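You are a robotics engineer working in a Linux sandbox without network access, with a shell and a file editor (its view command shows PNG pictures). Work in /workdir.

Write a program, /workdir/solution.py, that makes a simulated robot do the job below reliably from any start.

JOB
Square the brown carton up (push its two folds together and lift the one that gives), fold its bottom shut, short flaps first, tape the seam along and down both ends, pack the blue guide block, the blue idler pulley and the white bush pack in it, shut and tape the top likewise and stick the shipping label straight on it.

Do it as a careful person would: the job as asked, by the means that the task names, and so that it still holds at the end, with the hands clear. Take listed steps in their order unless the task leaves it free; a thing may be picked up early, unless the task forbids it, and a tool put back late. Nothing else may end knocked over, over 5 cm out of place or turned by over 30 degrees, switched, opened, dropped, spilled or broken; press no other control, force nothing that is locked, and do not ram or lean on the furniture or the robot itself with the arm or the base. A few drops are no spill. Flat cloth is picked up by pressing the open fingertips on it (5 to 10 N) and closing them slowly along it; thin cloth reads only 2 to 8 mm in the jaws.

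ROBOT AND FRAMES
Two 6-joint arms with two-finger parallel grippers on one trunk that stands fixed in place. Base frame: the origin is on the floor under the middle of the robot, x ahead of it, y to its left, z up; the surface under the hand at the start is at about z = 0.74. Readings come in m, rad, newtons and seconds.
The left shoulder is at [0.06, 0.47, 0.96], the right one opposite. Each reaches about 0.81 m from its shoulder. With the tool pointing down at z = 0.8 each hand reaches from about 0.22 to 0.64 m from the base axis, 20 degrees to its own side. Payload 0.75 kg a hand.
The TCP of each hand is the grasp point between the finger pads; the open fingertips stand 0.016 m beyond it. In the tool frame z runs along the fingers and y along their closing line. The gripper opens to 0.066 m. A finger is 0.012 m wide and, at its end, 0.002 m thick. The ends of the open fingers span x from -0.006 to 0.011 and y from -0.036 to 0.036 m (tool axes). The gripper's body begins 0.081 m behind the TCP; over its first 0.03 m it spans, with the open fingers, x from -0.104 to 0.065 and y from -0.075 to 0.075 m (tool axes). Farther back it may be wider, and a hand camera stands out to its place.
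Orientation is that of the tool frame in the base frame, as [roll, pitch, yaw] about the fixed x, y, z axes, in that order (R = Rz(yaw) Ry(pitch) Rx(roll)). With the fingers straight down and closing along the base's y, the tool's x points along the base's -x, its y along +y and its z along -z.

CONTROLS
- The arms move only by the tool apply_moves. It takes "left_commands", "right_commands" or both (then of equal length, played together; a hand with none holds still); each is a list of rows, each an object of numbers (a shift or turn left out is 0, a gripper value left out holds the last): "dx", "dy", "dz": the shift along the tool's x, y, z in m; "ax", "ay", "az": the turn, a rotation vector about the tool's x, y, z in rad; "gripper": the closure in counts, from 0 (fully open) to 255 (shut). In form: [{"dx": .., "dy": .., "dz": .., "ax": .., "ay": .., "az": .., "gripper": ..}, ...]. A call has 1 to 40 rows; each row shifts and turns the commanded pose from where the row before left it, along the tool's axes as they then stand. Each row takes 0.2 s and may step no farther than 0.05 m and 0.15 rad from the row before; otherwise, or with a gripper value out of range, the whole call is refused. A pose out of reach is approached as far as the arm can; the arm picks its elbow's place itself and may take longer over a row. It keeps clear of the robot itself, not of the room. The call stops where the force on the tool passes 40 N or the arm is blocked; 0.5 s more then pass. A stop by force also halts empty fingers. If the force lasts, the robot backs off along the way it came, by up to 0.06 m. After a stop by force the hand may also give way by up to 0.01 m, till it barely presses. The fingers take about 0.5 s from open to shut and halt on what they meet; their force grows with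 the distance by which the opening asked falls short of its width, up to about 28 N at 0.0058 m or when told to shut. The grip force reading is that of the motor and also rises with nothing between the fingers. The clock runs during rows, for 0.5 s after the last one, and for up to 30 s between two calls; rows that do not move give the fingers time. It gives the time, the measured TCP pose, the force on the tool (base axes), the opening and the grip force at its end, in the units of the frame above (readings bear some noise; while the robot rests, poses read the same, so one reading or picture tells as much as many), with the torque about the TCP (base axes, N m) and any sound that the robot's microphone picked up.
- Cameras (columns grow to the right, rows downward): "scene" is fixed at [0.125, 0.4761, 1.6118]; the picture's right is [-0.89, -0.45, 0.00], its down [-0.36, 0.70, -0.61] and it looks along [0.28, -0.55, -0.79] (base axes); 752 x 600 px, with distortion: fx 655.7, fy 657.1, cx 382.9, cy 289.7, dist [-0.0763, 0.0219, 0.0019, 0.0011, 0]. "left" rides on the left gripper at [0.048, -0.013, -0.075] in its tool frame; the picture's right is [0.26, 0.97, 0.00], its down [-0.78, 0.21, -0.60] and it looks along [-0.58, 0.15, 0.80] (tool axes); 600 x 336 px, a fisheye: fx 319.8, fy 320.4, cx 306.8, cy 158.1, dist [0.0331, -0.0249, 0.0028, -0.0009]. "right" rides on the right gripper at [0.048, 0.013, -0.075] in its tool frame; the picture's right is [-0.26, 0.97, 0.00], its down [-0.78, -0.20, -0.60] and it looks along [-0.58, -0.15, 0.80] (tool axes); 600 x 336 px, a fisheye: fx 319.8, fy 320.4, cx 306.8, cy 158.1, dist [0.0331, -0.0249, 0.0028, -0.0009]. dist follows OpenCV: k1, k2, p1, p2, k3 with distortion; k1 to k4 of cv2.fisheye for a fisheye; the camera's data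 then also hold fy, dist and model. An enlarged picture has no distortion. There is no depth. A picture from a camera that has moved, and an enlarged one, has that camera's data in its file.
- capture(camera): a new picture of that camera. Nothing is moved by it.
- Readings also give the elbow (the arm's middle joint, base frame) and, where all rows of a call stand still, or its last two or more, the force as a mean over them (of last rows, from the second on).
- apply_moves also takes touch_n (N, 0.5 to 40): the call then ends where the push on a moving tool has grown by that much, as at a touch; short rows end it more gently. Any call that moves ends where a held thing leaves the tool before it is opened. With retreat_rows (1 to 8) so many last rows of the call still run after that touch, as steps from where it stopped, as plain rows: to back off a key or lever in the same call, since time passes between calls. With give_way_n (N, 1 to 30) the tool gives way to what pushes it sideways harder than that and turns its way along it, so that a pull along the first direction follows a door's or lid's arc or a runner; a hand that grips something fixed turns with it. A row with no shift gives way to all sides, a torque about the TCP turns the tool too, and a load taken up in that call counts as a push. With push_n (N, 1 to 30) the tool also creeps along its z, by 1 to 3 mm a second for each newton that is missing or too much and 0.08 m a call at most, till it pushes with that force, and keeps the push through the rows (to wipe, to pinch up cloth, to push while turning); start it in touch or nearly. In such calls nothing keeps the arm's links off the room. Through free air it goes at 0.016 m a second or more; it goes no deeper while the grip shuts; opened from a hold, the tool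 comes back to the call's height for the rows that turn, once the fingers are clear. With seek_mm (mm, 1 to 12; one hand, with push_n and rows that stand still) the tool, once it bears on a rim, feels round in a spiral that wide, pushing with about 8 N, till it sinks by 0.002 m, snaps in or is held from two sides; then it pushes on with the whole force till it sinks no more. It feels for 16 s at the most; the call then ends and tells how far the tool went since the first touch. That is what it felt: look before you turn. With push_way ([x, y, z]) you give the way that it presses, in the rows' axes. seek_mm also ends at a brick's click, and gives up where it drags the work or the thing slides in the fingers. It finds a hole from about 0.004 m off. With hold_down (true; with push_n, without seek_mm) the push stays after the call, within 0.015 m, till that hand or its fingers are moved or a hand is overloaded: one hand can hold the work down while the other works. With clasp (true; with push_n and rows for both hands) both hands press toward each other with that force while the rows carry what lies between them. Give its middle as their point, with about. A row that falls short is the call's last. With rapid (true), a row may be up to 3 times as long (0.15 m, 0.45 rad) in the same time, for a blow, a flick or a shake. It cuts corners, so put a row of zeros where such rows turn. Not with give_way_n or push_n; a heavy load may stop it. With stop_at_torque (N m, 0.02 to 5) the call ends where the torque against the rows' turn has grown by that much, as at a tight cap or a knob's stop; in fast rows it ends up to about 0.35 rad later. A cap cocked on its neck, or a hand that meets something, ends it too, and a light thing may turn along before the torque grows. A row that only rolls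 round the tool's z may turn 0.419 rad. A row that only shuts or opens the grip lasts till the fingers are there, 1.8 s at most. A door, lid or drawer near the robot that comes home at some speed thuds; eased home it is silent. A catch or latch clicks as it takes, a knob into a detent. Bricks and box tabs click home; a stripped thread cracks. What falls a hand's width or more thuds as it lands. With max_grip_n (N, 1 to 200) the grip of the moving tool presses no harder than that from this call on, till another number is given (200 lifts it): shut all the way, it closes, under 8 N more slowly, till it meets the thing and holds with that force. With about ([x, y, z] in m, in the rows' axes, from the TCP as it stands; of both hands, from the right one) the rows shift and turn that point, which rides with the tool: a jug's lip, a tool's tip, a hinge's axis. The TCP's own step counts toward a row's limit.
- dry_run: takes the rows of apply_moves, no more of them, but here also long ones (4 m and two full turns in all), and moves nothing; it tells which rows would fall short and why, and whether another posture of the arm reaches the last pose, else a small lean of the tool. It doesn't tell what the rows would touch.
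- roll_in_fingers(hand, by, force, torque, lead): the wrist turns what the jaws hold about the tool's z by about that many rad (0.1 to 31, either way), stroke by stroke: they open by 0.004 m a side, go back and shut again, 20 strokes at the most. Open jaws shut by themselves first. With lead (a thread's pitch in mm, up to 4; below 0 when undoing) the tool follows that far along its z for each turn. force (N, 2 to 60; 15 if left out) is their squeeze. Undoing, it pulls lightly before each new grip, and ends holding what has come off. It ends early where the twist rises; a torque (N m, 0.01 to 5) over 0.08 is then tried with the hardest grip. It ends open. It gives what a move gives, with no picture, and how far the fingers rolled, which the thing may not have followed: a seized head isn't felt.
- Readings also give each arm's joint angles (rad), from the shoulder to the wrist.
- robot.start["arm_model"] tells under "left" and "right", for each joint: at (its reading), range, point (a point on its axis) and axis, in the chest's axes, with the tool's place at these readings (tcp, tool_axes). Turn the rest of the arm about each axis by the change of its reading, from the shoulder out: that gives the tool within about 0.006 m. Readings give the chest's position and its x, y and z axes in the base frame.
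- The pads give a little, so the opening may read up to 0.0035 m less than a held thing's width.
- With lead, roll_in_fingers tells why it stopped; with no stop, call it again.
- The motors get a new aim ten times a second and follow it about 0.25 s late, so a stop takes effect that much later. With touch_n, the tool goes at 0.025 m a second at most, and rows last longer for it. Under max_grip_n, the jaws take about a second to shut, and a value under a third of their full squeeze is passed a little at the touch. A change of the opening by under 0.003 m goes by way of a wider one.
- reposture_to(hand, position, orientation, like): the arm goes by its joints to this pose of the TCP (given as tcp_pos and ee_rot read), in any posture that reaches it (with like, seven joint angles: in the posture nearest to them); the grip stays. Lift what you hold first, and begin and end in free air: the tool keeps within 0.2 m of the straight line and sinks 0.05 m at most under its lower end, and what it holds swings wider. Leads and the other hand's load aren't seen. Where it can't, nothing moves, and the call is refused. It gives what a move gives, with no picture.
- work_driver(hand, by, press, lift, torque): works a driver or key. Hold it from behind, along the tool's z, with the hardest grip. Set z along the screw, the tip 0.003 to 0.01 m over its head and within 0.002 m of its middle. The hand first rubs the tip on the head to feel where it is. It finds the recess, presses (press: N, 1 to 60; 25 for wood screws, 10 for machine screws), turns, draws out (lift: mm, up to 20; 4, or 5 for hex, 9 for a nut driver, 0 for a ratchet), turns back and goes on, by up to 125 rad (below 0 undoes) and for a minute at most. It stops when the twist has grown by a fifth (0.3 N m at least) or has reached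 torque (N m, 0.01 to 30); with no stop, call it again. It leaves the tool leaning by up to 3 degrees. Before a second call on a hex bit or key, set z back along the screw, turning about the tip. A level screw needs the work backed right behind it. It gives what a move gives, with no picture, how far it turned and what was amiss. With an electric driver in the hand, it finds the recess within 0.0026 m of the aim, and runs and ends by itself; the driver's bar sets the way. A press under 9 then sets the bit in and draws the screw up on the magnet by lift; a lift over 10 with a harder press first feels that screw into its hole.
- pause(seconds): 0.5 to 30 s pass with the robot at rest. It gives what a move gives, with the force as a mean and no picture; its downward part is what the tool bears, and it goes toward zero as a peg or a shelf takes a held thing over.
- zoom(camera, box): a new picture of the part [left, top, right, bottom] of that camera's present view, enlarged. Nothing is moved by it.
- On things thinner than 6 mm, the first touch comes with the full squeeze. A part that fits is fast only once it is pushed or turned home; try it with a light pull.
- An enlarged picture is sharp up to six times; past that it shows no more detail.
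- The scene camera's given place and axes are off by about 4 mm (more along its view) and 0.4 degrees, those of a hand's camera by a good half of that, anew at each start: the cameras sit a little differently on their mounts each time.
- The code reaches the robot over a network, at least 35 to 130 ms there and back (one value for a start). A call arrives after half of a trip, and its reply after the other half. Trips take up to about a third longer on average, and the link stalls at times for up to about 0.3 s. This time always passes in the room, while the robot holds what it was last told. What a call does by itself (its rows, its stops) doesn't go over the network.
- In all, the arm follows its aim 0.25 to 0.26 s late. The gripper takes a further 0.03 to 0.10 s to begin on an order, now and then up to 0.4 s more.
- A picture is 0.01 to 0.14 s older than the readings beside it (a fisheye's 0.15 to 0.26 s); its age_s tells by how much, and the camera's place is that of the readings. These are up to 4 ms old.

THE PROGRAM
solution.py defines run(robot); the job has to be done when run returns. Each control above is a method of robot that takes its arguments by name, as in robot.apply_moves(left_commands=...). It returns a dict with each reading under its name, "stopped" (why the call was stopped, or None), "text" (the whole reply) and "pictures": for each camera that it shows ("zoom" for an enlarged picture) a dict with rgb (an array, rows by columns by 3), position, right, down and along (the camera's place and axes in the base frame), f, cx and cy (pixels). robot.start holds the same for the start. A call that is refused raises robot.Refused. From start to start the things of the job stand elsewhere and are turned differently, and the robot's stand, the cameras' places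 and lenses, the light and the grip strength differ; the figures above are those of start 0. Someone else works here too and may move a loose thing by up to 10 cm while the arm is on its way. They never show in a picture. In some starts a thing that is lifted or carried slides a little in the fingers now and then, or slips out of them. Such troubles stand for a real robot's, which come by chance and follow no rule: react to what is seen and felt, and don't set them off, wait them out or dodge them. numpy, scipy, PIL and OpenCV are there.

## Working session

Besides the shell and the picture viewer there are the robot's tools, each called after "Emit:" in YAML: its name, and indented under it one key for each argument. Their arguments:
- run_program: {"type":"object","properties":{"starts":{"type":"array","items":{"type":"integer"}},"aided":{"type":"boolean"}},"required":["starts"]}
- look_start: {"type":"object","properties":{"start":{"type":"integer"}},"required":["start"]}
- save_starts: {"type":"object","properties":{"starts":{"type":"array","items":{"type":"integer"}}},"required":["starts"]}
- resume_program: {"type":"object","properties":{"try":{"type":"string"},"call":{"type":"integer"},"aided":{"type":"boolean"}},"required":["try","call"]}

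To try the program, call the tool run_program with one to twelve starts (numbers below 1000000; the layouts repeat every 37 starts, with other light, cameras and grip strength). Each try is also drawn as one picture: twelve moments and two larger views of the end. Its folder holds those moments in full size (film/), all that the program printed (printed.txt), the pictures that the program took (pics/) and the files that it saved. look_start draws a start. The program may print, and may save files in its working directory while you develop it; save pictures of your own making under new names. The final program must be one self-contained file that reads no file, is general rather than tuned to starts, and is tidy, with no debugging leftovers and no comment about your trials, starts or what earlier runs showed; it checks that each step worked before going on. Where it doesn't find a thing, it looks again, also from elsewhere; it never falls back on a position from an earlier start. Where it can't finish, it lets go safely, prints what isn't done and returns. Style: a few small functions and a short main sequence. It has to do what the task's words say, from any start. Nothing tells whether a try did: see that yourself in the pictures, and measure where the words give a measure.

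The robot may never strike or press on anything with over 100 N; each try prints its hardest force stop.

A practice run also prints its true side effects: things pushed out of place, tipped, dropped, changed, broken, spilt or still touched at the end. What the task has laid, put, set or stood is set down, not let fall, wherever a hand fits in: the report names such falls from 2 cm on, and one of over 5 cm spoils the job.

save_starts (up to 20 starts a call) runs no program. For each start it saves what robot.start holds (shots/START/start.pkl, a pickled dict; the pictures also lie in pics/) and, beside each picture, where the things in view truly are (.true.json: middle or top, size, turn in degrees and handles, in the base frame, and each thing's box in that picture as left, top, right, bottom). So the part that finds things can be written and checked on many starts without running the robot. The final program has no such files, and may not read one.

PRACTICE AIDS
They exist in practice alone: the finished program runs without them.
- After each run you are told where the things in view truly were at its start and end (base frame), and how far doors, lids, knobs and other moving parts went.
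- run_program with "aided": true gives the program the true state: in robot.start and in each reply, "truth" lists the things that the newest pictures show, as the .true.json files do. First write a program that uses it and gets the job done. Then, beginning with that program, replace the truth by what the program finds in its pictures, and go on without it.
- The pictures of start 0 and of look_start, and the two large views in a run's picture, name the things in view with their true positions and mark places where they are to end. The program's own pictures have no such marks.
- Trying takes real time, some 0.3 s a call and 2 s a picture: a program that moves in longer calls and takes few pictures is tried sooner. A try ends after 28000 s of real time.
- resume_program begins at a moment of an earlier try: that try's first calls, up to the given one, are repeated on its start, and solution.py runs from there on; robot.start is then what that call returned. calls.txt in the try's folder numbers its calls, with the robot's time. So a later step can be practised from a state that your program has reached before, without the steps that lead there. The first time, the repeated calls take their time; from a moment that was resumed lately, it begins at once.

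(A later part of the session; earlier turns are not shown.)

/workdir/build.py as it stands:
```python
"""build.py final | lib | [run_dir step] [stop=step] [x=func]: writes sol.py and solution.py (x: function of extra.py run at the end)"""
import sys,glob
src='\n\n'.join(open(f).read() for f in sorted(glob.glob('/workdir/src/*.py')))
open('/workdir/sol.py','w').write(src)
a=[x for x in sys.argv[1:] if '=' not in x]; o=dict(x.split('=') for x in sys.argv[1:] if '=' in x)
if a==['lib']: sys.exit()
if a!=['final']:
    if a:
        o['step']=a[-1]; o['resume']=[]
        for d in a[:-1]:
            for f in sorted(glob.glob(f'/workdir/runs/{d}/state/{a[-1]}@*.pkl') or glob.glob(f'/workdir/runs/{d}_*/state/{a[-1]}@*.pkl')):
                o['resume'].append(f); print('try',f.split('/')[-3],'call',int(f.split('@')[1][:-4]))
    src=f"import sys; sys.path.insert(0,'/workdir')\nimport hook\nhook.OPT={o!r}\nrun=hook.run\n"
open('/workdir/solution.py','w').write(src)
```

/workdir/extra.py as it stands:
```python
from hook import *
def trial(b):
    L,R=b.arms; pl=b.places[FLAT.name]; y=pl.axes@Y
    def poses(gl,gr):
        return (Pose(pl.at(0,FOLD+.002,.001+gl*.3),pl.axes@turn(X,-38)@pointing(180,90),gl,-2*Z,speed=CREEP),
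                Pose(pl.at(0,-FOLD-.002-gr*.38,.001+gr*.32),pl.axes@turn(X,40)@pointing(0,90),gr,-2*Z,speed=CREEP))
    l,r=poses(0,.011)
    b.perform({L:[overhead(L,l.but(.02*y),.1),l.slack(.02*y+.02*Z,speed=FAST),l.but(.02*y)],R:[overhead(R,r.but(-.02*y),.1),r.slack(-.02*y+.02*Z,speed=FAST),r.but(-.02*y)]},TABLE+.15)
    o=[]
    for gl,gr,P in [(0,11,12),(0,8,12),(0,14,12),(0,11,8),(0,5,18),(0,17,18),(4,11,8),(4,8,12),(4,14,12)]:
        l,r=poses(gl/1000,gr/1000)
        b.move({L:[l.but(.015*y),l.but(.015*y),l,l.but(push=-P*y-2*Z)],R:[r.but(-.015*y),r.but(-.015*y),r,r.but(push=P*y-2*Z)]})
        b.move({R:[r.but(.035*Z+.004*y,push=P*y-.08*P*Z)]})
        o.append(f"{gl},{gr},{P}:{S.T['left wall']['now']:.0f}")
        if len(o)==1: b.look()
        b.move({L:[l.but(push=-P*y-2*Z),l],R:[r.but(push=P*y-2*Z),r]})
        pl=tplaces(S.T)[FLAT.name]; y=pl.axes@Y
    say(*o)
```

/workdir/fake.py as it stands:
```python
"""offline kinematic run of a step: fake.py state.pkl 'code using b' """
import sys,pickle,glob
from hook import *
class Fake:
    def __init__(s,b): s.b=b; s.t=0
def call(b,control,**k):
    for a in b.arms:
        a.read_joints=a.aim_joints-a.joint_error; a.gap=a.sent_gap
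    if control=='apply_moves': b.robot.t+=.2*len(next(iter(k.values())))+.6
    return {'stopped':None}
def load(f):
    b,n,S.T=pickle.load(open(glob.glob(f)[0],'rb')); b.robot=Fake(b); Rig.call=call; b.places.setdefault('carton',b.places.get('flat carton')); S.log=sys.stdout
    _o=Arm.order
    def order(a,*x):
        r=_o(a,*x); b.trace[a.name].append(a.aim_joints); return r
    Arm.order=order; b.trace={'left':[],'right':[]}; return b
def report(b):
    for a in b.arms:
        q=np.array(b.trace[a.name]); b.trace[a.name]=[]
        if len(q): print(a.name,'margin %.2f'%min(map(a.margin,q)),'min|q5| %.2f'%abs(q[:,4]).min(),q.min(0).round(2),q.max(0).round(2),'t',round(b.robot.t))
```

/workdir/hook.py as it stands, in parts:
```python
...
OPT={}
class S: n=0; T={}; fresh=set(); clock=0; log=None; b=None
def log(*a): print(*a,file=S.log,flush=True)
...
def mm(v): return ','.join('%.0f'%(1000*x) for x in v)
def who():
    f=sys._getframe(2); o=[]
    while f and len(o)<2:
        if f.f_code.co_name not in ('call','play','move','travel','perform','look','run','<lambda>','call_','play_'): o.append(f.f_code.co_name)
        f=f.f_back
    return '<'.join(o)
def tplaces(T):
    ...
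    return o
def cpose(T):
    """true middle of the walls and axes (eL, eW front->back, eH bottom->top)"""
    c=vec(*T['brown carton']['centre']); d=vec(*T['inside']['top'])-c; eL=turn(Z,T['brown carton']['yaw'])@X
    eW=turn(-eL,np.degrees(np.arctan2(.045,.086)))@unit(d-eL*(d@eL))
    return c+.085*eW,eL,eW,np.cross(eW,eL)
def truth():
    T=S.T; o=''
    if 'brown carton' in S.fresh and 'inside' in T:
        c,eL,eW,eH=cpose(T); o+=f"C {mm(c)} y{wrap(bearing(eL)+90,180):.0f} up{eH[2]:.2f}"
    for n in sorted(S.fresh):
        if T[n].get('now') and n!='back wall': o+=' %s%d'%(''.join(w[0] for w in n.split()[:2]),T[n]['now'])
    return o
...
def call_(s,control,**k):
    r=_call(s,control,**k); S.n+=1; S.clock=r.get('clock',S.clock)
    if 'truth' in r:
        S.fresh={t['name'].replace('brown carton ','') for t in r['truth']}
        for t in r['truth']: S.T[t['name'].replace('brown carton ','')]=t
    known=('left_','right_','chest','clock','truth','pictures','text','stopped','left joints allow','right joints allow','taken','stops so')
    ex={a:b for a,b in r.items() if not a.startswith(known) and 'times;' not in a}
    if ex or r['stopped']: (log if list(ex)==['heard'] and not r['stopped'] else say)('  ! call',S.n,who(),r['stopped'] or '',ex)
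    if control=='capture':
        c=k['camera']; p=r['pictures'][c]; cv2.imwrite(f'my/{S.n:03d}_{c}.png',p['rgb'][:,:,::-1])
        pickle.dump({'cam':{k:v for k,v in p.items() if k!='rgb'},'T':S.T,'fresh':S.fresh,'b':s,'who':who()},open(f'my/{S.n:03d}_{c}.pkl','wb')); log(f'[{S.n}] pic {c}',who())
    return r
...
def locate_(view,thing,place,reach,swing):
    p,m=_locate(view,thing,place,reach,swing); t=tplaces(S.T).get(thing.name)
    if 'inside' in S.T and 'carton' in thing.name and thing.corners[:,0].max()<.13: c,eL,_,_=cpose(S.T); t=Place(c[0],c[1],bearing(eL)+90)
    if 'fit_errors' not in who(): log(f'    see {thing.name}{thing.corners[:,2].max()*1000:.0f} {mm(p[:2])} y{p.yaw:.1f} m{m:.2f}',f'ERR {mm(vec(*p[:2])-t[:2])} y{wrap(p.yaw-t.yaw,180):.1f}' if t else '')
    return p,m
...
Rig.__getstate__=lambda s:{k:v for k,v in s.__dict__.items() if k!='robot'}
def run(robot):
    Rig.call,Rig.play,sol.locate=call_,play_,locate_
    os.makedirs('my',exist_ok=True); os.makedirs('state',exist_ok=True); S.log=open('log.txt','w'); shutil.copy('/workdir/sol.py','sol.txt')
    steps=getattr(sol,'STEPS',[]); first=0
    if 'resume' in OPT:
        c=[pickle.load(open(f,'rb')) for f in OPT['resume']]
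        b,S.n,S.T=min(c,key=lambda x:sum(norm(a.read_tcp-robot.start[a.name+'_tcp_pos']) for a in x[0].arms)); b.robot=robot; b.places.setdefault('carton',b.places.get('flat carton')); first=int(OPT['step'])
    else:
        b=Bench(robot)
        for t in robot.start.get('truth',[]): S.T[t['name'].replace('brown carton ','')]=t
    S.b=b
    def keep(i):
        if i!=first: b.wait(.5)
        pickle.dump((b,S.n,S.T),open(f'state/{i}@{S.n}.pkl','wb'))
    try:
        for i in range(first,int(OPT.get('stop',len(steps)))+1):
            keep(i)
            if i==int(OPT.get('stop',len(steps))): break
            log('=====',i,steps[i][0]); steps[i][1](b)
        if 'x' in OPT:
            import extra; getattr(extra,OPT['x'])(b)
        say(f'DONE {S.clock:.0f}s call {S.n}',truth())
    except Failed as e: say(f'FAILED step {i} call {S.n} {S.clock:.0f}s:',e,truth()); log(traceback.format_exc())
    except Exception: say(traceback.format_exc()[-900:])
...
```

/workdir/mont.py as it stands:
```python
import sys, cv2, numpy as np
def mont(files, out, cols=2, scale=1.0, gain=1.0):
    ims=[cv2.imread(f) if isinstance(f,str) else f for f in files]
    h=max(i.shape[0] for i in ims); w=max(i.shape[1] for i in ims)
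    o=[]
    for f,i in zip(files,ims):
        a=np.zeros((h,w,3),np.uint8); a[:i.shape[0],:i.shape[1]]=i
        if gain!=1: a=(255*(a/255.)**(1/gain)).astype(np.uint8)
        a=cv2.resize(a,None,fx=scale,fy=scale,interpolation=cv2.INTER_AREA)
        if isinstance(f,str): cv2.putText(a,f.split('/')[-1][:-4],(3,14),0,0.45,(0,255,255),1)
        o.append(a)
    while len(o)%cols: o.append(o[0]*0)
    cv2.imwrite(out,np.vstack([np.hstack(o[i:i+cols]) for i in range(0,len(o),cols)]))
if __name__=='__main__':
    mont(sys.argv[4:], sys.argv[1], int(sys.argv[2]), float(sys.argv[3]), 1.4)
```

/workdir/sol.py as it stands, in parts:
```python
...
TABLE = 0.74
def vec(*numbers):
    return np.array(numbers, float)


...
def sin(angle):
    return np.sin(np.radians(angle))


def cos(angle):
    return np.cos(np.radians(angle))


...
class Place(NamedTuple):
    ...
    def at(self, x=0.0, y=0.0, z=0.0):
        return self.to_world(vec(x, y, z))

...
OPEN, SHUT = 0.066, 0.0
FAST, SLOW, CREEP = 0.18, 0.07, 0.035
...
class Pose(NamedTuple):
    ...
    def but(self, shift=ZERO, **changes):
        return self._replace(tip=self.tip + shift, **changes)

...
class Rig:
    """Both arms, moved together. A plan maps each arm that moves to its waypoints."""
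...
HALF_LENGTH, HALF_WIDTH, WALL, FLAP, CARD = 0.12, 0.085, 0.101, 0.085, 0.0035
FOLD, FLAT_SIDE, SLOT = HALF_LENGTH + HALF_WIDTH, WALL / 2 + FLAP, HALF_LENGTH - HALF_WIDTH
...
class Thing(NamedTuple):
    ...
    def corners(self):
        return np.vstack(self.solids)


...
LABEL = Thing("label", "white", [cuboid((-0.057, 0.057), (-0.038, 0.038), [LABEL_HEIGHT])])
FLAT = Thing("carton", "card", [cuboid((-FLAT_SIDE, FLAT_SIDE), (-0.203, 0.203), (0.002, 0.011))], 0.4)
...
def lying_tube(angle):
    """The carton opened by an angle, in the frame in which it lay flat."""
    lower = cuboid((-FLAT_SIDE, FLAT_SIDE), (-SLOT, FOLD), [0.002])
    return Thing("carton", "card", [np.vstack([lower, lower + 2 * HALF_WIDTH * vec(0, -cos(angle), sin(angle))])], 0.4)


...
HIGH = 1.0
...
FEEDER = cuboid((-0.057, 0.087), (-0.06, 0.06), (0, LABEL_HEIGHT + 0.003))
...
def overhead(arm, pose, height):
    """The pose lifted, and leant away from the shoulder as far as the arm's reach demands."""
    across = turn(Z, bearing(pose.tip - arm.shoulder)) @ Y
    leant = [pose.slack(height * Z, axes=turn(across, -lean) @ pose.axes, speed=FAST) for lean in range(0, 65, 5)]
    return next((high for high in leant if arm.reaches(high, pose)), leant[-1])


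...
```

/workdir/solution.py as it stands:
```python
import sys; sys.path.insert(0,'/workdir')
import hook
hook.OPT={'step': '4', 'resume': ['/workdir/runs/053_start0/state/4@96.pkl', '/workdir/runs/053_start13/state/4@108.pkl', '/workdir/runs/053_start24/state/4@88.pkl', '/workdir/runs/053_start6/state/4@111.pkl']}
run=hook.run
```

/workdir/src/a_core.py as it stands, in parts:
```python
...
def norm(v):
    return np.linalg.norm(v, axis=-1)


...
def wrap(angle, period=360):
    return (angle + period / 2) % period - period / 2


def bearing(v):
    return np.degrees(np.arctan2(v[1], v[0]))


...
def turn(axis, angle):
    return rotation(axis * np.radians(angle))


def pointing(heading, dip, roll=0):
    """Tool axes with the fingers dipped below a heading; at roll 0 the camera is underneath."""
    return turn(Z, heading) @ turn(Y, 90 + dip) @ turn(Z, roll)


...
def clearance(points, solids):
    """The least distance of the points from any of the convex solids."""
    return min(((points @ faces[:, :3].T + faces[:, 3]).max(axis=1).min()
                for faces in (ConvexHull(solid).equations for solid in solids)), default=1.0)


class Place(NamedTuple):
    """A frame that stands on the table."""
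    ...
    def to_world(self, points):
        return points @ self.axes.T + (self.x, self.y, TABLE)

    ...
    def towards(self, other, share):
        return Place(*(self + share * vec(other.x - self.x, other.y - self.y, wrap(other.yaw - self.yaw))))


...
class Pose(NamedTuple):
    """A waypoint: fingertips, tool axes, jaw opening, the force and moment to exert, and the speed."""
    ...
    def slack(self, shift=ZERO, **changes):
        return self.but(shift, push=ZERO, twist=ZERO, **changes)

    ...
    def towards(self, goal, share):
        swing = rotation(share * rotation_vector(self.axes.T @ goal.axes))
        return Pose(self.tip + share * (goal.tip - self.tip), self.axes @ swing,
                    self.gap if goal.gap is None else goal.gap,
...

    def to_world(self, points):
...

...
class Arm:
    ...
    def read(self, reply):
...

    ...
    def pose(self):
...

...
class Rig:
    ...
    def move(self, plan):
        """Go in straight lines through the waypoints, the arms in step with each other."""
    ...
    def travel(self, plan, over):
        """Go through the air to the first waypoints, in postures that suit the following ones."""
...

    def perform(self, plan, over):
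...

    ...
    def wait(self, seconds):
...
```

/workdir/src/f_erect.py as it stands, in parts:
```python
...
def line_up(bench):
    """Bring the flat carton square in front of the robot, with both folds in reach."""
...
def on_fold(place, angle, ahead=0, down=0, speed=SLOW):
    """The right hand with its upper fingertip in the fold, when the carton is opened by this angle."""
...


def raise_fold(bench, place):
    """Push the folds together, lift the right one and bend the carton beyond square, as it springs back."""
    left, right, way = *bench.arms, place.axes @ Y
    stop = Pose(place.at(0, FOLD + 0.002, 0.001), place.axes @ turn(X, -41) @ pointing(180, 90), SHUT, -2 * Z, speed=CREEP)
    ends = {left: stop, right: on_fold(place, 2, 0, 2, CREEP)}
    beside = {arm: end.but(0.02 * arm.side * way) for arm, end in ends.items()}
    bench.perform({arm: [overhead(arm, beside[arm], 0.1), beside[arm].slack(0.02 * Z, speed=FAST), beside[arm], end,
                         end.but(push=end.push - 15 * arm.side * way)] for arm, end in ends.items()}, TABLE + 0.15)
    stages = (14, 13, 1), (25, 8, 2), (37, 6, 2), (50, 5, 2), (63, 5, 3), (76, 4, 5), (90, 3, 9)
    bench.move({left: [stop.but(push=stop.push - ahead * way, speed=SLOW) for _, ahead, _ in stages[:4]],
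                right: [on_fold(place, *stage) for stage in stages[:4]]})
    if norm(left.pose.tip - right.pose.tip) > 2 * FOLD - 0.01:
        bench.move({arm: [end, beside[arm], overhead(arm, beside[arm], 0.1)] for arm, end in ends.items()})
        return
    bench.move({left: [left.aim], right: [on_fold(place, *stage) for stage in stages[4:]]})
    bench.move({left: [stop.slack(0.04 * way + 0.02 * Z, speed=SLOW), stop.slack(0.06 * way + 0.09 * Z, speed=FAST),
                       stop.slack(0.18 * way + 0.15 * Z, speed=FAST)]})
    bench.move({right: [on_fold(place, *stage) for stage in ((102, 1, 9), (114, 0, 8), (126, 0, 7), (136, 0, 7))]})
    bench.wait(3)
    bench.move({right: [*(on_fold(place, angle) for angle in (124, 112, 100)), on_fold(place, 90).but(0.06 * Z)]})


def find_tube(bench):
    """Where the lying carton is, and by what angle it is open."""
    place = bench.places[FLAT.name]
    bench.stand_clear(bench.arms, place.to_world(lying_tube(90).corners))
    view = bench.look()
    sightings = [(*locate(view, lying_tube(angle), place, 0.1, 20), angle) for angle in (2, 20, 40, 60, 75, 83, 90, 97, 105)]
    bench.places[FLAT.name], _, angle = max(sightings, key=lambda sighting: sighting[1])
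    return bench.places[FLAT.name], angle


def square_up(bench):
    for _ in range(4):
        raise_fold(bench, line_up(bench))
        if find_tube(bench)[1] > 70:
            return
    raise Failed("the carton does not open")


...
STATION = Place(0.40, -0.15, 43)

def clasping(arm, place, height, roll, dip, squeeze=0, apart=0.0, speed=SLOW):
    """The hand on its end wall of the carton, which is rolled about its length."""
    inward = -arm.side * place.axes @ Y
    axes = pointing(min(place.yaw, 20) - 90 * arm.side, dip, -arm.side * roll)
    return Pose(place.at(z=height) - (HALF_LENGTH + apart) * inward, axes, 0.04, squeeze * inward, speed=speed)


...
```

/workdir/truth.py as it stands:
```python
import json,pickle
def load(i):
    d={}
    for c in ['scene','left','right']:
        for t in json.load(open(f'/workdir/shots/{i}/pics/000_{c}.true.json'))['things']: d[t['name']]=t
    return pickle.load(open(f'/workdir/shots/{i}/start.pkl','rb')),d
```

```bash
cd /workdir && cut -c1-190 runs/057_start13/log.txt | tail -36
```

```text
    see carton11 437,-162 y97.2 m0.88 ERR -1,-0 y0.2
[113] pic scene find_flat<line_up
[114] 210s slide_flat<line_up | l 307,-104,854 e 1,-2,6 f -2,4,0 o0 | r 506,-191,852 e 3,1,4 f -2,-2,-0 o0 || C 354,-172,827 y-83 up0.00 lw2
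[115] 218s slide_flat<line_up | l 471,-103,845 e 1,-1,-3 f 1,-2,-2 o0 | r 359,-286,850 e 4,1,2 f 1,0,-3 o0 || C 385,-149,827 y9 up0.00 fb0 lt0 lw2
[116] 223s stand_clear<line_up | l 313,378,1052 e -1,0,2 f 2,-1,2 o66 | r -8,-210,1048 e 2,-1,-2 f 1,-3,-2 o66 || C 385,-149,827 y9 up0.00 fb0
[118] pic scene views_of<find
    see carton11 395,-236 y-171.3 m0.90 ERR -4,-3 y-0.3
[120] pic scene find_flat<line_up
[121] 230s slide_flat<line_up | l 332,-89,853 e -1,-5,5 f -1,3,0 o0 | r 429,-310,850 e 3,1,2 f 1,-1,2 o0 ||  fb0 lt0 lw2 rw2
[122] 235s slide_flat<line_up | l 356,-66,846 e 2,0,-2 f 0,-0,-3 o0 | r 417,-304,851 e 4,1,3 f 1,1,-2 o0 ||  fb0 ft0 lt0 lw2 rw2
[123] 240s stand_clear<line_up | l 313,378,1052 e -1,-0,2 f 2,-1,2 o66 | r -9,-210,1047 e 1,-1,-3 f 1,-3,-2 o66 ||  fb0
[125] pic scene views_of<find
    see carton11 398,-228 y3.7 m0.89 ERR -1,5 y-5.3
[127] pic scene find_flat<line_up
[128] 250s raise_fold<square_up | l 385,-3,844 e 1,-2,3 f -3,3,1 o0 | r 415,-458,847 e 3,1,2 f 0,-1,1 o10 ||  ft0 lt0 lw2 rw2
[129] 254s raise_fold<square_up | l 386,-24,743 e 1,-2,2 f -3,17,2 o0 | r 414,-438,745 e 3,1,0 f 2,-15,-1 o8 ||  fb0 ft0 lt0 lw2 rw2
[130] 257s raise_fold<square_up | l 386,-23,740 e 2,-1,-1 f -3,6,0 o0 | r 409,-378,870 e 2,1,1 f 4,-4,1 o10 ||  fb0 ft0 lt0 lw50 rw50
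[131] 259s raise_fold<square_up | l 385,-25,741 e 1,-3,-0 f -2,7,0 o0 | r 400,-273,911 e -0,-3,1 f -5,-5,10 o10 ||  fb0 ft0 lt0 lw91 rw91
[132] 262s raise_fold<square_up | l 375,156,895 e 2,-2,4 f 3,-2,-2 o0 | r 400,-269,912 e -0,1,2 f -1,-2,7 o11 ||  ft0 lt0 lw92 rw92
[133] 265s raise_fold<square_up | r 396,-154,868 e 3,-5,6 f -7,-8,17 o8 ||  bt-3 fb0 ft0 lt6 lw135 rw135
[135] 272s raise_fold<square_up | r 402,-270,973 e 2,0,2 f 0,-0,-2 o10 ||  bt-1 ft0 lt1 lw87 rw87
[136] 279s stand_clear<find_tube | l 313,379,1050 e -0,2,0 f -2,1,-2 o66 | r 265,-643,1051 e -1,0,1 f 2,-1,0 o66 || 
[138] pic scene find_tube<square_up
    see carton8 379,-79 y5.7 m0.52 ERR -21,154 y2.7
    see carton60 380,-88 y4.7 m0.48 ERR -20,145 y1.7
    see carton111 383,-82 y3.7 m0.43 ERR -18,151 y0.7
    see carton149 394,-133 y2.7 m0.53 ERR -7,100 y-0.3
    see carton166 398,-191 y2.2 m0.64 ERR -3,41 y-0.8
    see carton171 400,-223 y3.7 m0.74 ERR -0,10 y0.7
    see carton172 401,-238 y3.7 m0.80 ERR 0,-5 y0.7
    see carton171 401,-255 y3.2 m0.77 ERR 1,-23 y0.2
    see carton166 405,-275 y3.7 m0.75 ERR 5,-42 y0.7
===== 5 stand it on end
[140] 291s stand_on_end<<module> | l 383,18,945 e -2,1,5 f -2,2,1 o40 | r 408,-321,942 e 1,1,2 f -0,-0,1 o40 || C 396,-148,827 y3 up0.00 bt-1 lt1 lw86 rw86
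[142] 307s stand_on_end<<module> | l 278,-18,1044 e 0,1,4 f -0,-0,-2 o40 | r 524,-283,1036 e 1,-1,-4 f 2,0,-1 o40 || C 358,-92,826 y40 up-0.15 bt0 fb0 ft0 lt1 lw60 rw60
DONE 308s call 143 C 358,-92,826 y40 up-0.15 bt0 fb0 ft0 lt1 lw60 rw60
```

View /workdir/runs/057_start13/film.png

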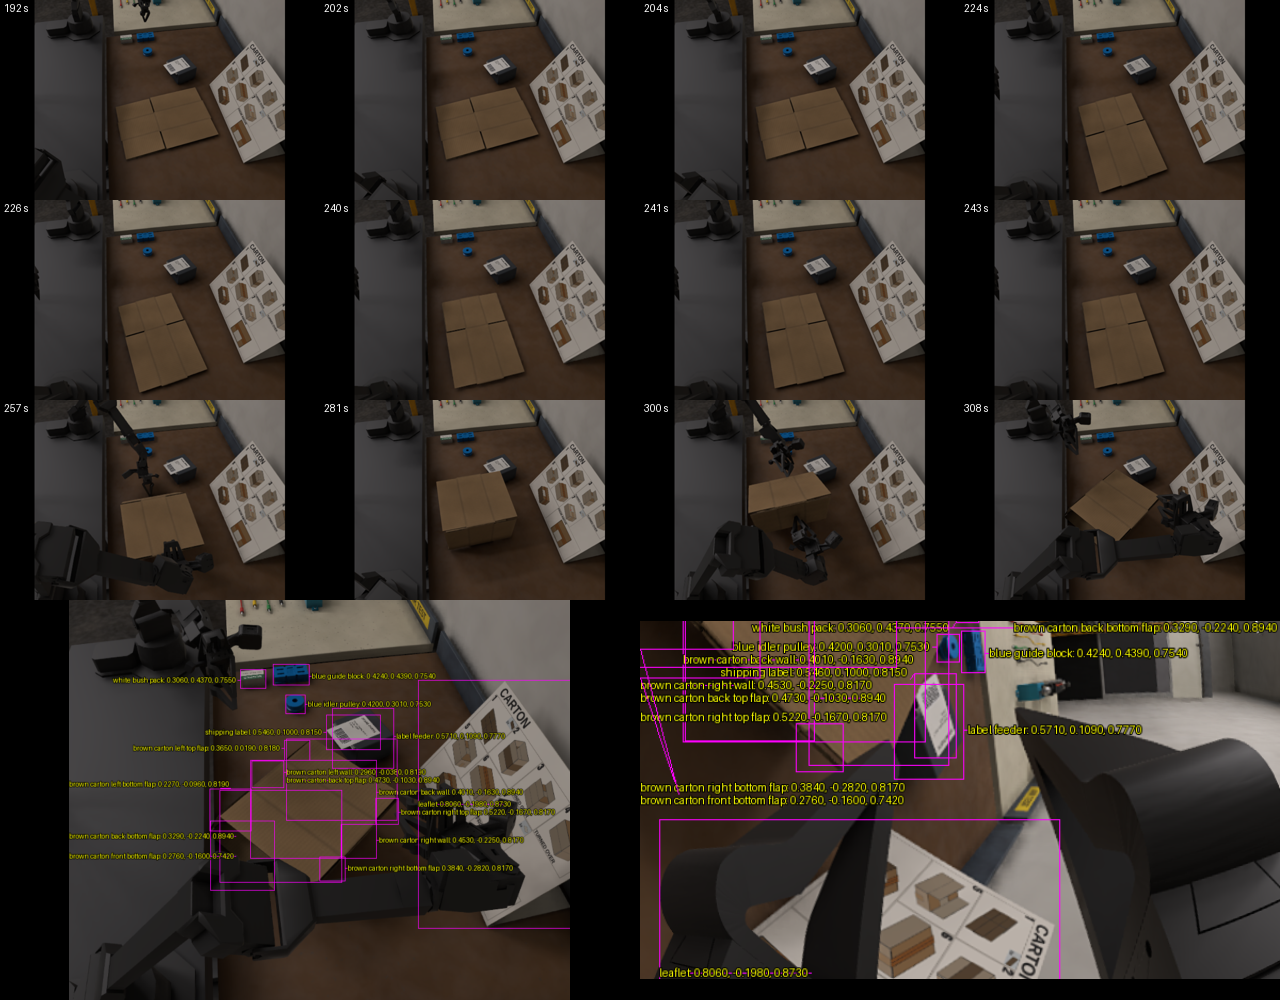

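```bash
cd /workdir && python3 - <<'E'
p='hook.py'; s=open(p).read()
a=s.index('def cpose'); e=s.index("    for n in sorted(S.fresh):")
s=s[:a]+'''def cpose(T,fresh=None):
    """true middle of the walls, axes (bottom->top, toward left wall, front->back) and wall angle"""
    fresh=fresh or S.fresh or set(T); th=S.th
    for n,f in (('left wall',0),('right wall',0),('back wall',180)):
        if n in fresh: th=S.th=abs(f-T[n]['now'])
    u=vec(0,-cos(th),sin(th)); n=vec(0,sin(th),cos(th))*.00175; A=[];B=[]
    for w,c,h in (('front',-.085*u-.00175*Z,.0505),('back',.085*u+.00175*Z,.0505),('left',.12*Y+n,.047),('right',-.12*Y-n,.047)):
        for k,key,p in (('brown carton' if w=='front' else w+' wall','centre',c),(w+' top flap','pivot',c+h*X),(w+' bottom flap','pivot',c-h*X)):
            if k in fresh: A.append(p); B.append(T[k][key])
    A=np.array(A);B=np.array(B)
    if len(A)>2 and np.linalg.svd(A-A.mean(0))[1][1]>.01:
        R=Rotation.align_vectors(B-B.mean(0),A-A.mean(0))[0].as_matrix(); S.C=(B.mean(0)-R@A.mean(0),R); S.stale=''
    else: S.stale='?'
    return S.C
def truth():
    T=S.T; o=''
    if T and cpose(T):
        c,R=S.C; o+=f"C{S.stale} {mm(c)} y{wrap(bearing(R[:,1])-90):.0f} up{np.degrees(np.arctan2(R[2,0],R[2,2])):.0f} p{np.degrees(np.arcsin(R[2,1])):.0f} w{S.th:.0f}"
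'''+s[e:]
s=s.replace("if T[n].get('now') and n!='back wall'","if abs(T[n].get('now',0))>=1 and 'wall' not in n").replace("class S: n=0;","class S: th=2; C=None; stale=''; n=0;")
s=s.replace("if 'inside' in S.T and 'carton' in thing.name and thing.corners[:,0].max()<.13: c,eL,_,_=cpose(S.T); t=Place(c[0],c[1],bearing(eL)+90)",
"""if 'carton' in thing.name and S.T and cpose(S.T):
        c,R=S.C; t=Place(c[0],c[1],bearing(R[:,1])-90)
        if thing.corners[:,0].max()>.13: t=Place(*t.at(0,-.085*(1-cos(S.th)))[:2],t.yaw)""")
s=s.replace("def run(robot):","""_move=Rig.move
def move_(s,plan):
    if not any(w in who() for w in OPT.get('fine','-').split(',')): return _move(s,plan)
    for i in range(max(map(len,plan.values()))):
        ok=_move(s,{a:[p[min(i,len(p)-1)]] for a,p in plan.items()})
        if not ok: break
    return ok
def run(robot):
    Rig.move=move_""").replace("'call_','play_')","'call_','play_','move_','<module>')")
s=s.replace("    if control=='capture':","""    if control=='apply_moves' and 'scene' in r.get('pictures',{}): cv2.imwrite(f'my/m{S.n:03d}.jpg',r['pictures']['scene']['rgb'][:,:,::-1])
    if control=='capture':""")
open(p,'w').write(s)
E
ls runs/057_start13/pics | head -5;  python3 mont.py tmp/a.png 2 0.8 runs/057_start13/my/120_scene.png runs/057_start13/film/10*; python3 build.py 057 5 fine=stand_on_end
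```

```text
139_scene.json
139_scene.png
141_scene.json
141_scene.png
147_scene.json
try 057_start13 call 139
```

View /workdir/tmp/a.png

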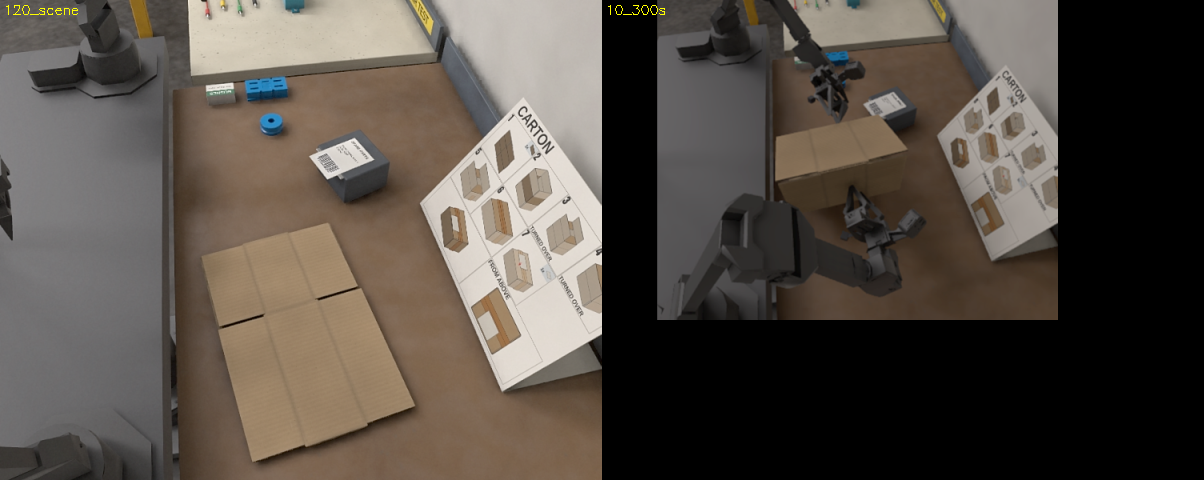

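Emit:
resume_program:
  try: "057_start13"
  call: 139
  aided: true

```text
start 13: the program ran to its end; ended at 315 s after 15 calls; force stops 0; side effects: none; picture: runs/058_start13/film.png
truly, at the start (base frame, m): brown carton middle [0.354, -0.172, 0.742], turned 7.0 degrees; blue guide block middle [0.335, 0.077, 0.754], turned 50.0 degrees; brown carton inside top [0.359, -0.217, 0.828], turned 7.0 degrees; blue idler pulley middle [0.42, 0.301, 0.753], turned 165.0 degrees; white bush pack middle [0.368, 0.185, 0.755], turned 169.0 degrees; shipping label middle [0.546, 0.1, 0.815], turned -70.0 degrees; brown carton left wall middle [0.319, -0.176, 0.749], turned to 2.0 degrees (shut 90.0, open 0.0); brown carton left bottom flap middle [0.33, -0.266, 0.749], turned to 0.0 degrees (shut 90.0, open 0.0); brown carton front bottom flap middle [0.365, -0.265, 0.742], turned to 0.0 degrees (shut 90.0, open 0.0); brown carton left top flap middle [0.309, -0.087, 0.749], turned to 0.0 degrees (shut 90.0, open 0.0); brown carton front top flap middle [0.343, -0.079, 0.742], turned to 0.0 degrees (shut 90.0, open 0.0); brown carton back wall middle [0.523, -0.152, 0.752], turned to 178.0 degrees (shut 90.0, open 0.0); brown carton back bottom flap middle [0.534, -0.245, 0.752], turned to 0.0 degrees (shut 90.0, open 0.0); brown carton back top flap middle [0.512, -0.059, 0.752], turned to 0.0 degrees (shut 90.0, open 0.0); red tape gun middle [0.413, -0.453, 0.769], turned 17.0 degrees; label feeder middle [0.571, 0.109, 0.777], turned -70.0 degrees
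truly, at the end (base frame, m): blue guide block middle [0.424, 0.439, 0.754], turned 90.0 degrees; blue idler pulley middle [0.42, 0.301, 0.753], turned 165.0 degrees; white bush pack middle [0.306, 0.437, 0.755], turned 180.0 degrees; shipping label middle [0.546, 0.1, 0.815], turned -70.0 degrees; brown carton back wall middle [0.409, -0.163, 0.889], turned to 122.5 degrees (shut 90.0, open 0.0); brown carton left wall middle [0.301, -0.035, 0.816], turned to 57.5 degrees (shut 90.0, open 0.0); brown carton back top flap middle [0.481, -0.102, 0.89], turned to -0.8 degrees (shut 90.0, open 0.0); brown carton right wall middle [0.459, -0.221, 0.814], turned to 57.5 degrees (shut 90.0, open 0.0); brown carton left top flap middle [0.37, 0.022, 0.816], turned to 1.2 degrees (shut 90.0, open 0.0); brown carton left bottom flap middle [0.233, -0.093, 0.816], turned to 0.0 degrees (shut 90.0, open 0.0); brown carton back bottom flap middle [0.338, -0.223, 0.889], turned to 0.0 degrees (shut 90.0, open 0.0); brown carton right top flap middle [0.527, -0.162, 0.814], turned to -0.0 degrees (shut 90.0, open 0.0); brown carton right bottom flap middle [0.39, -0.279, 0.814], turned to -0.0 degrees (shut 90.0, open 0.0); brown carton front bottom flap middle [0.279, -0.154, 0.742], turned to 0.8 degrees (shut 90.0, open 0.0); leaflet middle [0.806, -0.198, 0.873], turned -88.0 degrees; label feeder middle [0.571, 0.109, 0.777], turned -70.0 degrees
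truly, parts that move: brown carton left wall turns from 90 (shut) to 0 (open) degrees: 2 at the start, 2 to 135 on the way, 57.5 at the end; brown carton left bottom flap turns from 90 (shut) to 0 (open) degrees: 0 at the start, 0 to 0 on the way, 0 at the end; brown carton front bottom flap turns from 90 (shut) to 0 (open) degrees: 0 at the start, 0 to 0.9 on the way, 0.8 at the end; brown carton left top flap turns from 90 (shut) to 0 (open) degrees: 0 at the start, 0 to 6.8 on the way, 1.2 at the end; brown carton front top flap turns from 90 (shut) to 0 (open) degrees: 0 at the start, 0 to 0.1 on the way, 0 at the end; brown carton back wall turns from 90 (shut) to 0 (open) degrees: 178 at the start, 45 to 178 on the way, 122.5 at the end; brown carton back bottom flap turns from 90 (shut) to 0 (open) degrees: 0 at the start, 0 to 0 on the way, 0 at the end; brown carton back top flap turns from 90 (shut) to 0 (open) degrees: 0 at the start, -3.5 to 0 on the way, -0.8 at the end
DONE 315s call 154 C 380,-128,815 y40 up0 p-0 w58 lt1
```

```bash
cd /workdir && cut -c1-190 runs/058_start13/log.txt | sed 's/stand_on_end//'| tail -36; ls runs/058_start13/my
```

```text
===== 5 stand it on end
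[140] 291s <_run_code | l 383,18,945 e -2,1,5 f -2,2,-1 o40 | r 408,-321,942 e 1,1,2 f 0,0,1 o40 || C 396,-153,829 y3 up-0 p0 w86 bt-1 lt1
[141] 292s <_run_code | l 386,-3,829 e 1,0,4 f -2,2,2 o40 | r 406,-301,827 e 2,1,2 f -1,0,1 o40 || C 396,-153,829 y3 up-0 p0 w86 bt-1 lt1
[142] 294s <_run_code | l 392,-29,828 e 5,4,3 f -4,8,2 o40 | r 408,-279,825 e 5,-7,0 f 1,-6,0 o40 || C 399,-152,828 y3 up-0 p-0 w85 bt-1 lt1
[143] 295s <_run_code | l 394,-30,828 e 6,3,3 f -5,15,2 o40 | r 409,-279,826 e 6,-7,1 f 1,-15,3 o40 || C 400,-153,828 y3 up0 p-0 w84 bt-1 lt1
[144] 297s <_run_code | l 371,-48,931 e -17,-14,6 f 2,0,-0 o40 | r 398,-257,927 e -5,16,2 f -2,-1,1 o40 || C 375,-148,904 y-4 up17 p-23 w55 bt-1 lt1
[145] 301s <_run_code | l 374,-44,931 e -14,-11,6 f 1,-0,-1 o40 | r 399,-257,927 e -4,16,2 f 0,-1,0 o40 || C 373,-146,883 y3 up1 p-27 w57 bt-1 lt1
[146] 305s <_run_code | l 374,-44,931 e -14,-11,6 f 1,0,1 o40 | r 400,-258,927 e -3,15,2 f 2,-0,0 o40 || C 378,-144,883 y8 up1 p-27 w56 bt-1 lt1
[147] 306s <_run_code | l 357,-46,915 e -5,-9,10 f 2,-2,-2 o40 | r 422,-250,906 e -9,17,1 f -2,-1,1 o40 || C 380,-136,870 y18 up-0 p-22 w50 bt-1 lt1
[148] 308s <_run_code | l 344,-49,912 e 6,-2,7 f 2,-1,-3 o40 | r 447,-235,904 e -11,20,-1 f -3,-2,1 o40 || C 384,-131,869 y29 up-0 p-22 w47 bt-1 lt1
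[149] 309s <_run_code | l 333,-61,914 e 14,1,9 f -1,3,-0 o40 | r 471,-218,904 e -11,19,-1 f -3,-1,1 o40 || C 386,-127,868 y41 up-0 p-23 w43 bt-1 lt1
[150] 310s <_run_code | l 334,-61,886 e 15,1,14 f -1,2,4 o40 | r 469,-217,871 e -13,21,-1 f -4,-1,1 o40 || C 381,-121,846 y40 up-0 p-18 w33 bt-1 lt1
[151] 311s <_run_code | l 321,-66,881 e 3,-3,5 f 2,-2,-3 o40 | r 483,-237,872 e 2,1,-4 f -0,-0,-4 o40 || C 380,-129,837 y40 up0 p-12 w40 bt-1 lt1
[152] 312s <_run_code | l 298,-38,878 e 3,-1,2 f 1,-2,-3 o40 | r 509,-263,877 e 3,0,1 f -4,0,2 o40 || C 380,-128,815 y40 up0 p-0 w58 lt1
[153] 314s <_run_code | l 278,-18,1043 e 1,0,3 f 0,-1,-2 o40 | r 527,-282,1037 e 5,-1,-3 f 1,0,-2 o40 || C 380,-128,815 y40 up0 p-0 w58 lt1
DONE 315s call 154 C 380,-128,815 y40 up0 p-0 w58 lt1
```

```bash
cd /workdir
python3 - <<'E'
p='src/f_erect.py'; s=open(p).read()
a=s.index('def clasping')
s=s[:a]+'''def clasp(place, height, roll, squeeze=0, apart=0.0, speed=SLOW):
    """Both hands on the end walls: the open left one rolls the carton, the shut right one is its pivot."""
    along, lean = place.axes @ Y, np.interp(roll, (-180, -90, 0), (-25, 15, 30))
    middle, half = place.at(z=height), (HALF_LENGTH + 0.004 + apart) * along
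    return (Pose(middle + half, place.axes @ turn(Y, roll) @ pointing(-90, lean), 0.06, -squeeze * along, speed=speed),
            Pose(middle - half, pointing(75 + place.yaw / 2, 30), SHUT, squeeze * along, speed=speed))


def roll_over(bench, start, low, roll, goal, rest):
    """Clasp the carton at a height, roll it by an angle in the air and set it down with the hands at another."""
    stages = [(start, low + 0.13, -roll, 0, 0.05), (start, low, -roll, 0, 0.03, FAST), (start, low, -roll),
              (start, low, -roll, 8), (start, 0.19, -roll, 8),
              *((start.towards(goal, share), 0.19, roll * (share - 1), 8, 0, 0.12) for share in np.linspace(0.125, 1, 8)),
              (goal, rest - 0.003, 0, 8), (goal, rest, 0), (goal, rest, 0, 0, 0.03), (goal, rest + 0.15, 0, 0, 0.05, FAST)]
    bench.perform(dict(zip(bench.arms, zip(*(clasp(*stage) for stage in stages)))), HIGH)


def stand_on_end(bench):
    tube = bench.places[FLAT.name]
    roll_over(bench, Place(*tube.at(0, HALF_WIDTH)[:2], tube.yaw), HALF_WIDTH, 90, STATION, FLAT_SIDE)
'''
s=s.replace('''    bench.move({left: [left.aim], right: [on_fold(place, *stage) for stage in stages[4:]]})
''','''    bench.move({left: [left.aim], right: [on_fold(place, *stage) for stage in stages[4:]]})
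    place, stop = Place(*place.at(0, -0.05)[:2], place.yaw), stop.but(-0.05 * way)
    bench.move({left: [stop.but(push=-4 * way - Z)], right: [on_fold(place, 90, 2, 5)]})
''')
s=s.replace("place, 0.1, 20), angle)","place, 0.15, 20), angle)")
open(p,'w').write(s)
p='hook.py'; s=open(p).read()
s=s.replace("'<module>')","'<module>','_run_code','_run_module_as_main','_run_module_code','run_path')")
open(p,'w').write(s)
E
python3 build.py 057 5 fine=roll_over; python3 - <<'E'
from fake import *
import truth as tr
b=load('runs/053_start13/state/4@*')
for x in (.36,.41):
  for yaw in (-8,8):
    p=Place(x,-.235,yaw); raise_fold(b,p); b.places['carton']=p._replace(y=-.3); report(b); stand_on_end(b); report(b)
roll_over(b,STATION,.12,180,Place(.365,-.015,28),.07); report(b)
o=[]
for i in range(37):
    T={k.replace('brown carton ',''):v for k,v in tr.load(i)[1].items()}; P=tplaces(T)
    if 'label' not in P: continue
    lf=P['label'].to_world(LABEL.corners)[:,0].min()
    g=Place(np.clip(lf-.085,.36,.4),-.275,0); F=P['label'].to_world(FEEDER)
    o.append('%d:%d/%d'%(i,1e3*clearance(F,[g.to_world(lying_tube(135).corners)]),1e3*clearance(F,[g._replace(y=-.225).to_world(lying_tube(90).corners)])))
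print(*o)
E
```

```text
try 057_start13 call 139
left margin 0.22 min|q5| 0.07 [-0.88  0.11  1.17  0.   -0.9  -0.08] [-0.08  1.    1.96  2.27  1.03  0.2 ] t 32
right margin 0.71 min|q5| 0.40 [-0.6  -0.2   1.74 -0.06  0.4  -1.2 ] [0.75 0.49 2.41 1.43 1.14 1.25] t 32
left margin 0.20 min|q5| 0.38 [-1.31  0.11  1.5  -1.94 -1.13  0.1 ] [-0.56  1.01  1.96  2.27 -0.38  1.72] t 52
right margin 0.31 min|q5| 0.07 [-0.4  -0.35  1.34 -2.1  -1.54  0.22] [0.23 0.64 2.53 0.4  1.14 1.32] t 52Traceback (most recent call last):
  File "<stdin>", line 6, in <module>
  File "/workdir/sol.py", line 1005, in raise_fold
    bench.move({left: [left.aim], right: [on_fold(place, *stage) for stage in stages[4:]]})
    ~~~~~~~~~~^^^^^^^^^^^^^^^^^^^^^^^^^^^^^^^^^^^^^^^^^^^^^^^^^^^^^^^^^^^^^^^^^^^^^^^^^^^^^
  File "/workdir/sol.py", line 373, in move
    orders[arm] += [arm.order(start.towards(goal, (row + 1) / count)) for row in range(count)]
                    ~~~~~~~~~^^^^^^^^^^^^^^^^^^^^^^^^^^^^^^^^^^^^^^^^
  File "/workdir/fake.py", line 15, in order
    r=_o(a,*x); b.trace[a.name].append(a.aim_joints); return r
  File "/workdir/sol.py", line 291, in order
    raise Failed(f"the {self.name} hand cannot reach {pose.tip.round(3)}")
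sol.Failed: the right hand cannot reach [ 0.366 -0.277  0.911]
```

```bash
cd /workdir && python3 - <<'E'
p='src/f_erect.py'; s=open(p).read()
a=s.index('def raise_fold'); e=s.index('def find_tube')
s=s[:a]+'''def at_fold(place, ahead=0, speed=SLOW):
    """The left hand with its fingertips on the table against the left fold."""
    axes = place.axes @ turn(X, -41) @ pointing(180, 90)
    return Pose(place.at(0, FOLD + 0.002, 0.001), axes, SHUT, place.axes @ (0, -ahead, -2), speed=speed)


def raise_fold(bench, place):
    """Push the folds together and lift the right one till the walls stand; say whether it gave."""
    left, right = bench.arms
    ends = {left: at_fold(place, 15, CREEP), right: on_fold(place, 2, 15, 2, CREEP)}
    ways = {}
    for arm, end in ends.items():
        beside = end.but(place.axes @ (0, 0.02 * arm.side, 0), push=-2 * Z)
        ways[arm] = [overhead(arm, beside, 0.1), beside.slack(0.02 * Z, speed=FAST), beside, end.but(push=-2 * Z), end]
    bench.travel({left: ways[left], right: [*ways[right], on_fold(place, 90), on_fold(place, 136)]}, TABLE + 0.15)
    bench.move(ways)
    for stages in ((14, 13, 1), (25, 8, 2), (37, 6, 2), (50, 5, 2)), ((63, 5, 3), (76, 4, 5), (90, 3, 8)):
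        bench.move({left: [at_fold(place, ahead) for _, ahead, _ in stages],
                    right: [on_fold(place, *stage) for stage in stages]})
        if norm(left.pose.tip - right.pose.tip) > 2 * FOLD - 0.01:
            bench.move({arm: way[::-1] for arm, way in ways.items()})
            return False
    return True


def bend_beyond_square(bench, place):
    """Slide the carton clear of the label and fold it over so far that it springs back square."""
    left, right, place = *bench.arms, Place(*place.at(0, -0.05)[:2], place.yaw)
    bench.move({left: [at_fold(place, 4)], right: [on_fold(place, 90, 2, 5)]})
    bench.move({left: [left.aim.slack(place.axes @ away, speed=FAST) for away in ((0, 0.05, 0.03), (0, 0.2, 0.15))]})
    bench.move({right: [on_fold(place, *stage) for stage in ((102, 1, 8), (114, 0, 7), (126, 0, 6), (134, 0, 5))]})
    bench.wait(5)
    bench.move({right: [*(on_fold(place, angle) for angle in (124, 112, 100)), on_fold(place, 90).but(0.06 * Z)]})


'''+s[e:]
s=s.replace('''        raise_fold(bench, line_up(bench))
''','''        place = line_up(bench)
        if raise_fold(bench, place):
            bend_beyond_square(bench, place)
''')
open(p,'w').write(s)
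E
python3 build.py 057 5 fine=roll_over; python3 - <<'E'
from fake import *
import truth as tr
b=load('runs/053_start13/state/4@*')
for x in (.36,.41):
  for yaw in (-8,8):
    p=Place(x,-.235,yaw); raise_fold(b,p); bend_beyond_square(b,p); b.places['carton']=p._replace(y=-.3);  stand_on_end(b); report(b)
o=[]
for i in range(37):
    T={k.replace('brown carton ',''):v for k,v in tr.load(i)[1].items()}; P=tplaces(T)
    if 'label' not in P: continue
    lf=P['label'].to_world(LABEL.corners)[:,0].min()
    g=Place(np.clip(lf-.085,.36,.4),-.275,0); F=P['label'].to_world(FEEDER)
    o.append('%d:%d/%d'%(i,1e3*clearance(F,[g.to_world(lying_tube(135).corners)]),1e3*clearance(F,[g._replace(y=-.225).to_world(lying_tube(90).corners)])))
print(*o)
roll_over(b,STATION,.12,180,Place(.365,-.015,28),.07); report(b)
E
```

```text
try 057_start13 call 139
left margin 0.20 min|q5| 0.07 [-1.31  0.11  1.17 -1.94 -1.13 -0.08] [-0.08  1.01  1.96  2.27  1.03  1.72] t 50
right margin 0.31 min|q5| 0.07 [-0.6  -0.35  1.34 -2.1  -1.54 -1.2 ] [0.74 0.64 2.53 1.43 1.14 1.32] t 50Traceback (most recent call last):
  File "<stdin>", line 6, in <module>
  File "/workdir/sol.py", line 1070, in stand_on_end
    roll_over(bench, Place(*tube.at(0, HALF_WIDTH)[:2], tube.yaw), HALF_WIDTH, 90, STATION, FLAT_SIDE)
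    ~~~~~~~~~^^^^^^^^^^^^^^^^^^^^^^^^^^^^^^^^^^^^^^^^^^^^^^^^^^^^^^^^^^^^^^^^^^^^^^^^^^^^^^^^^^^^^^^^^
  File "/workdir/sol.py", line 1065, in roll_over
    bench.perform(dict(zip(bench.arms, zip(*(clasp(*stage) for stage in stages)))), HIGH)
    ~~~~~~~~~~~~~^^^^^^^^^^^^^^^^^^^^^^^^^^^^^^^^^^^^^^^^^^^^^^^^^^^^^^^^^^^^^^^^^^^^^^^^
  File "/workdir/sol.py", line 382, in perform
    self.travel(plan, over)
    ~~~~~~~~~~~^^^^^^^^^^^^
  File "/workdir/sol.py", line 378, in travel
    if not self.play({arm: arm.orders_to(poses, over) for arm, poses in plan.items()}):
                           ~~~~~~~~~~~~~^^^^^^^^^^^^^
  File "/workdir/sol.py", line 321, in orders_to
    raise Failed(f"the {self.name} hand cannot work at {poses[-1].tip.round(3)}")
sol.Failed: the left hand cannot work at [ 0.281 -0.023  1.026]
```

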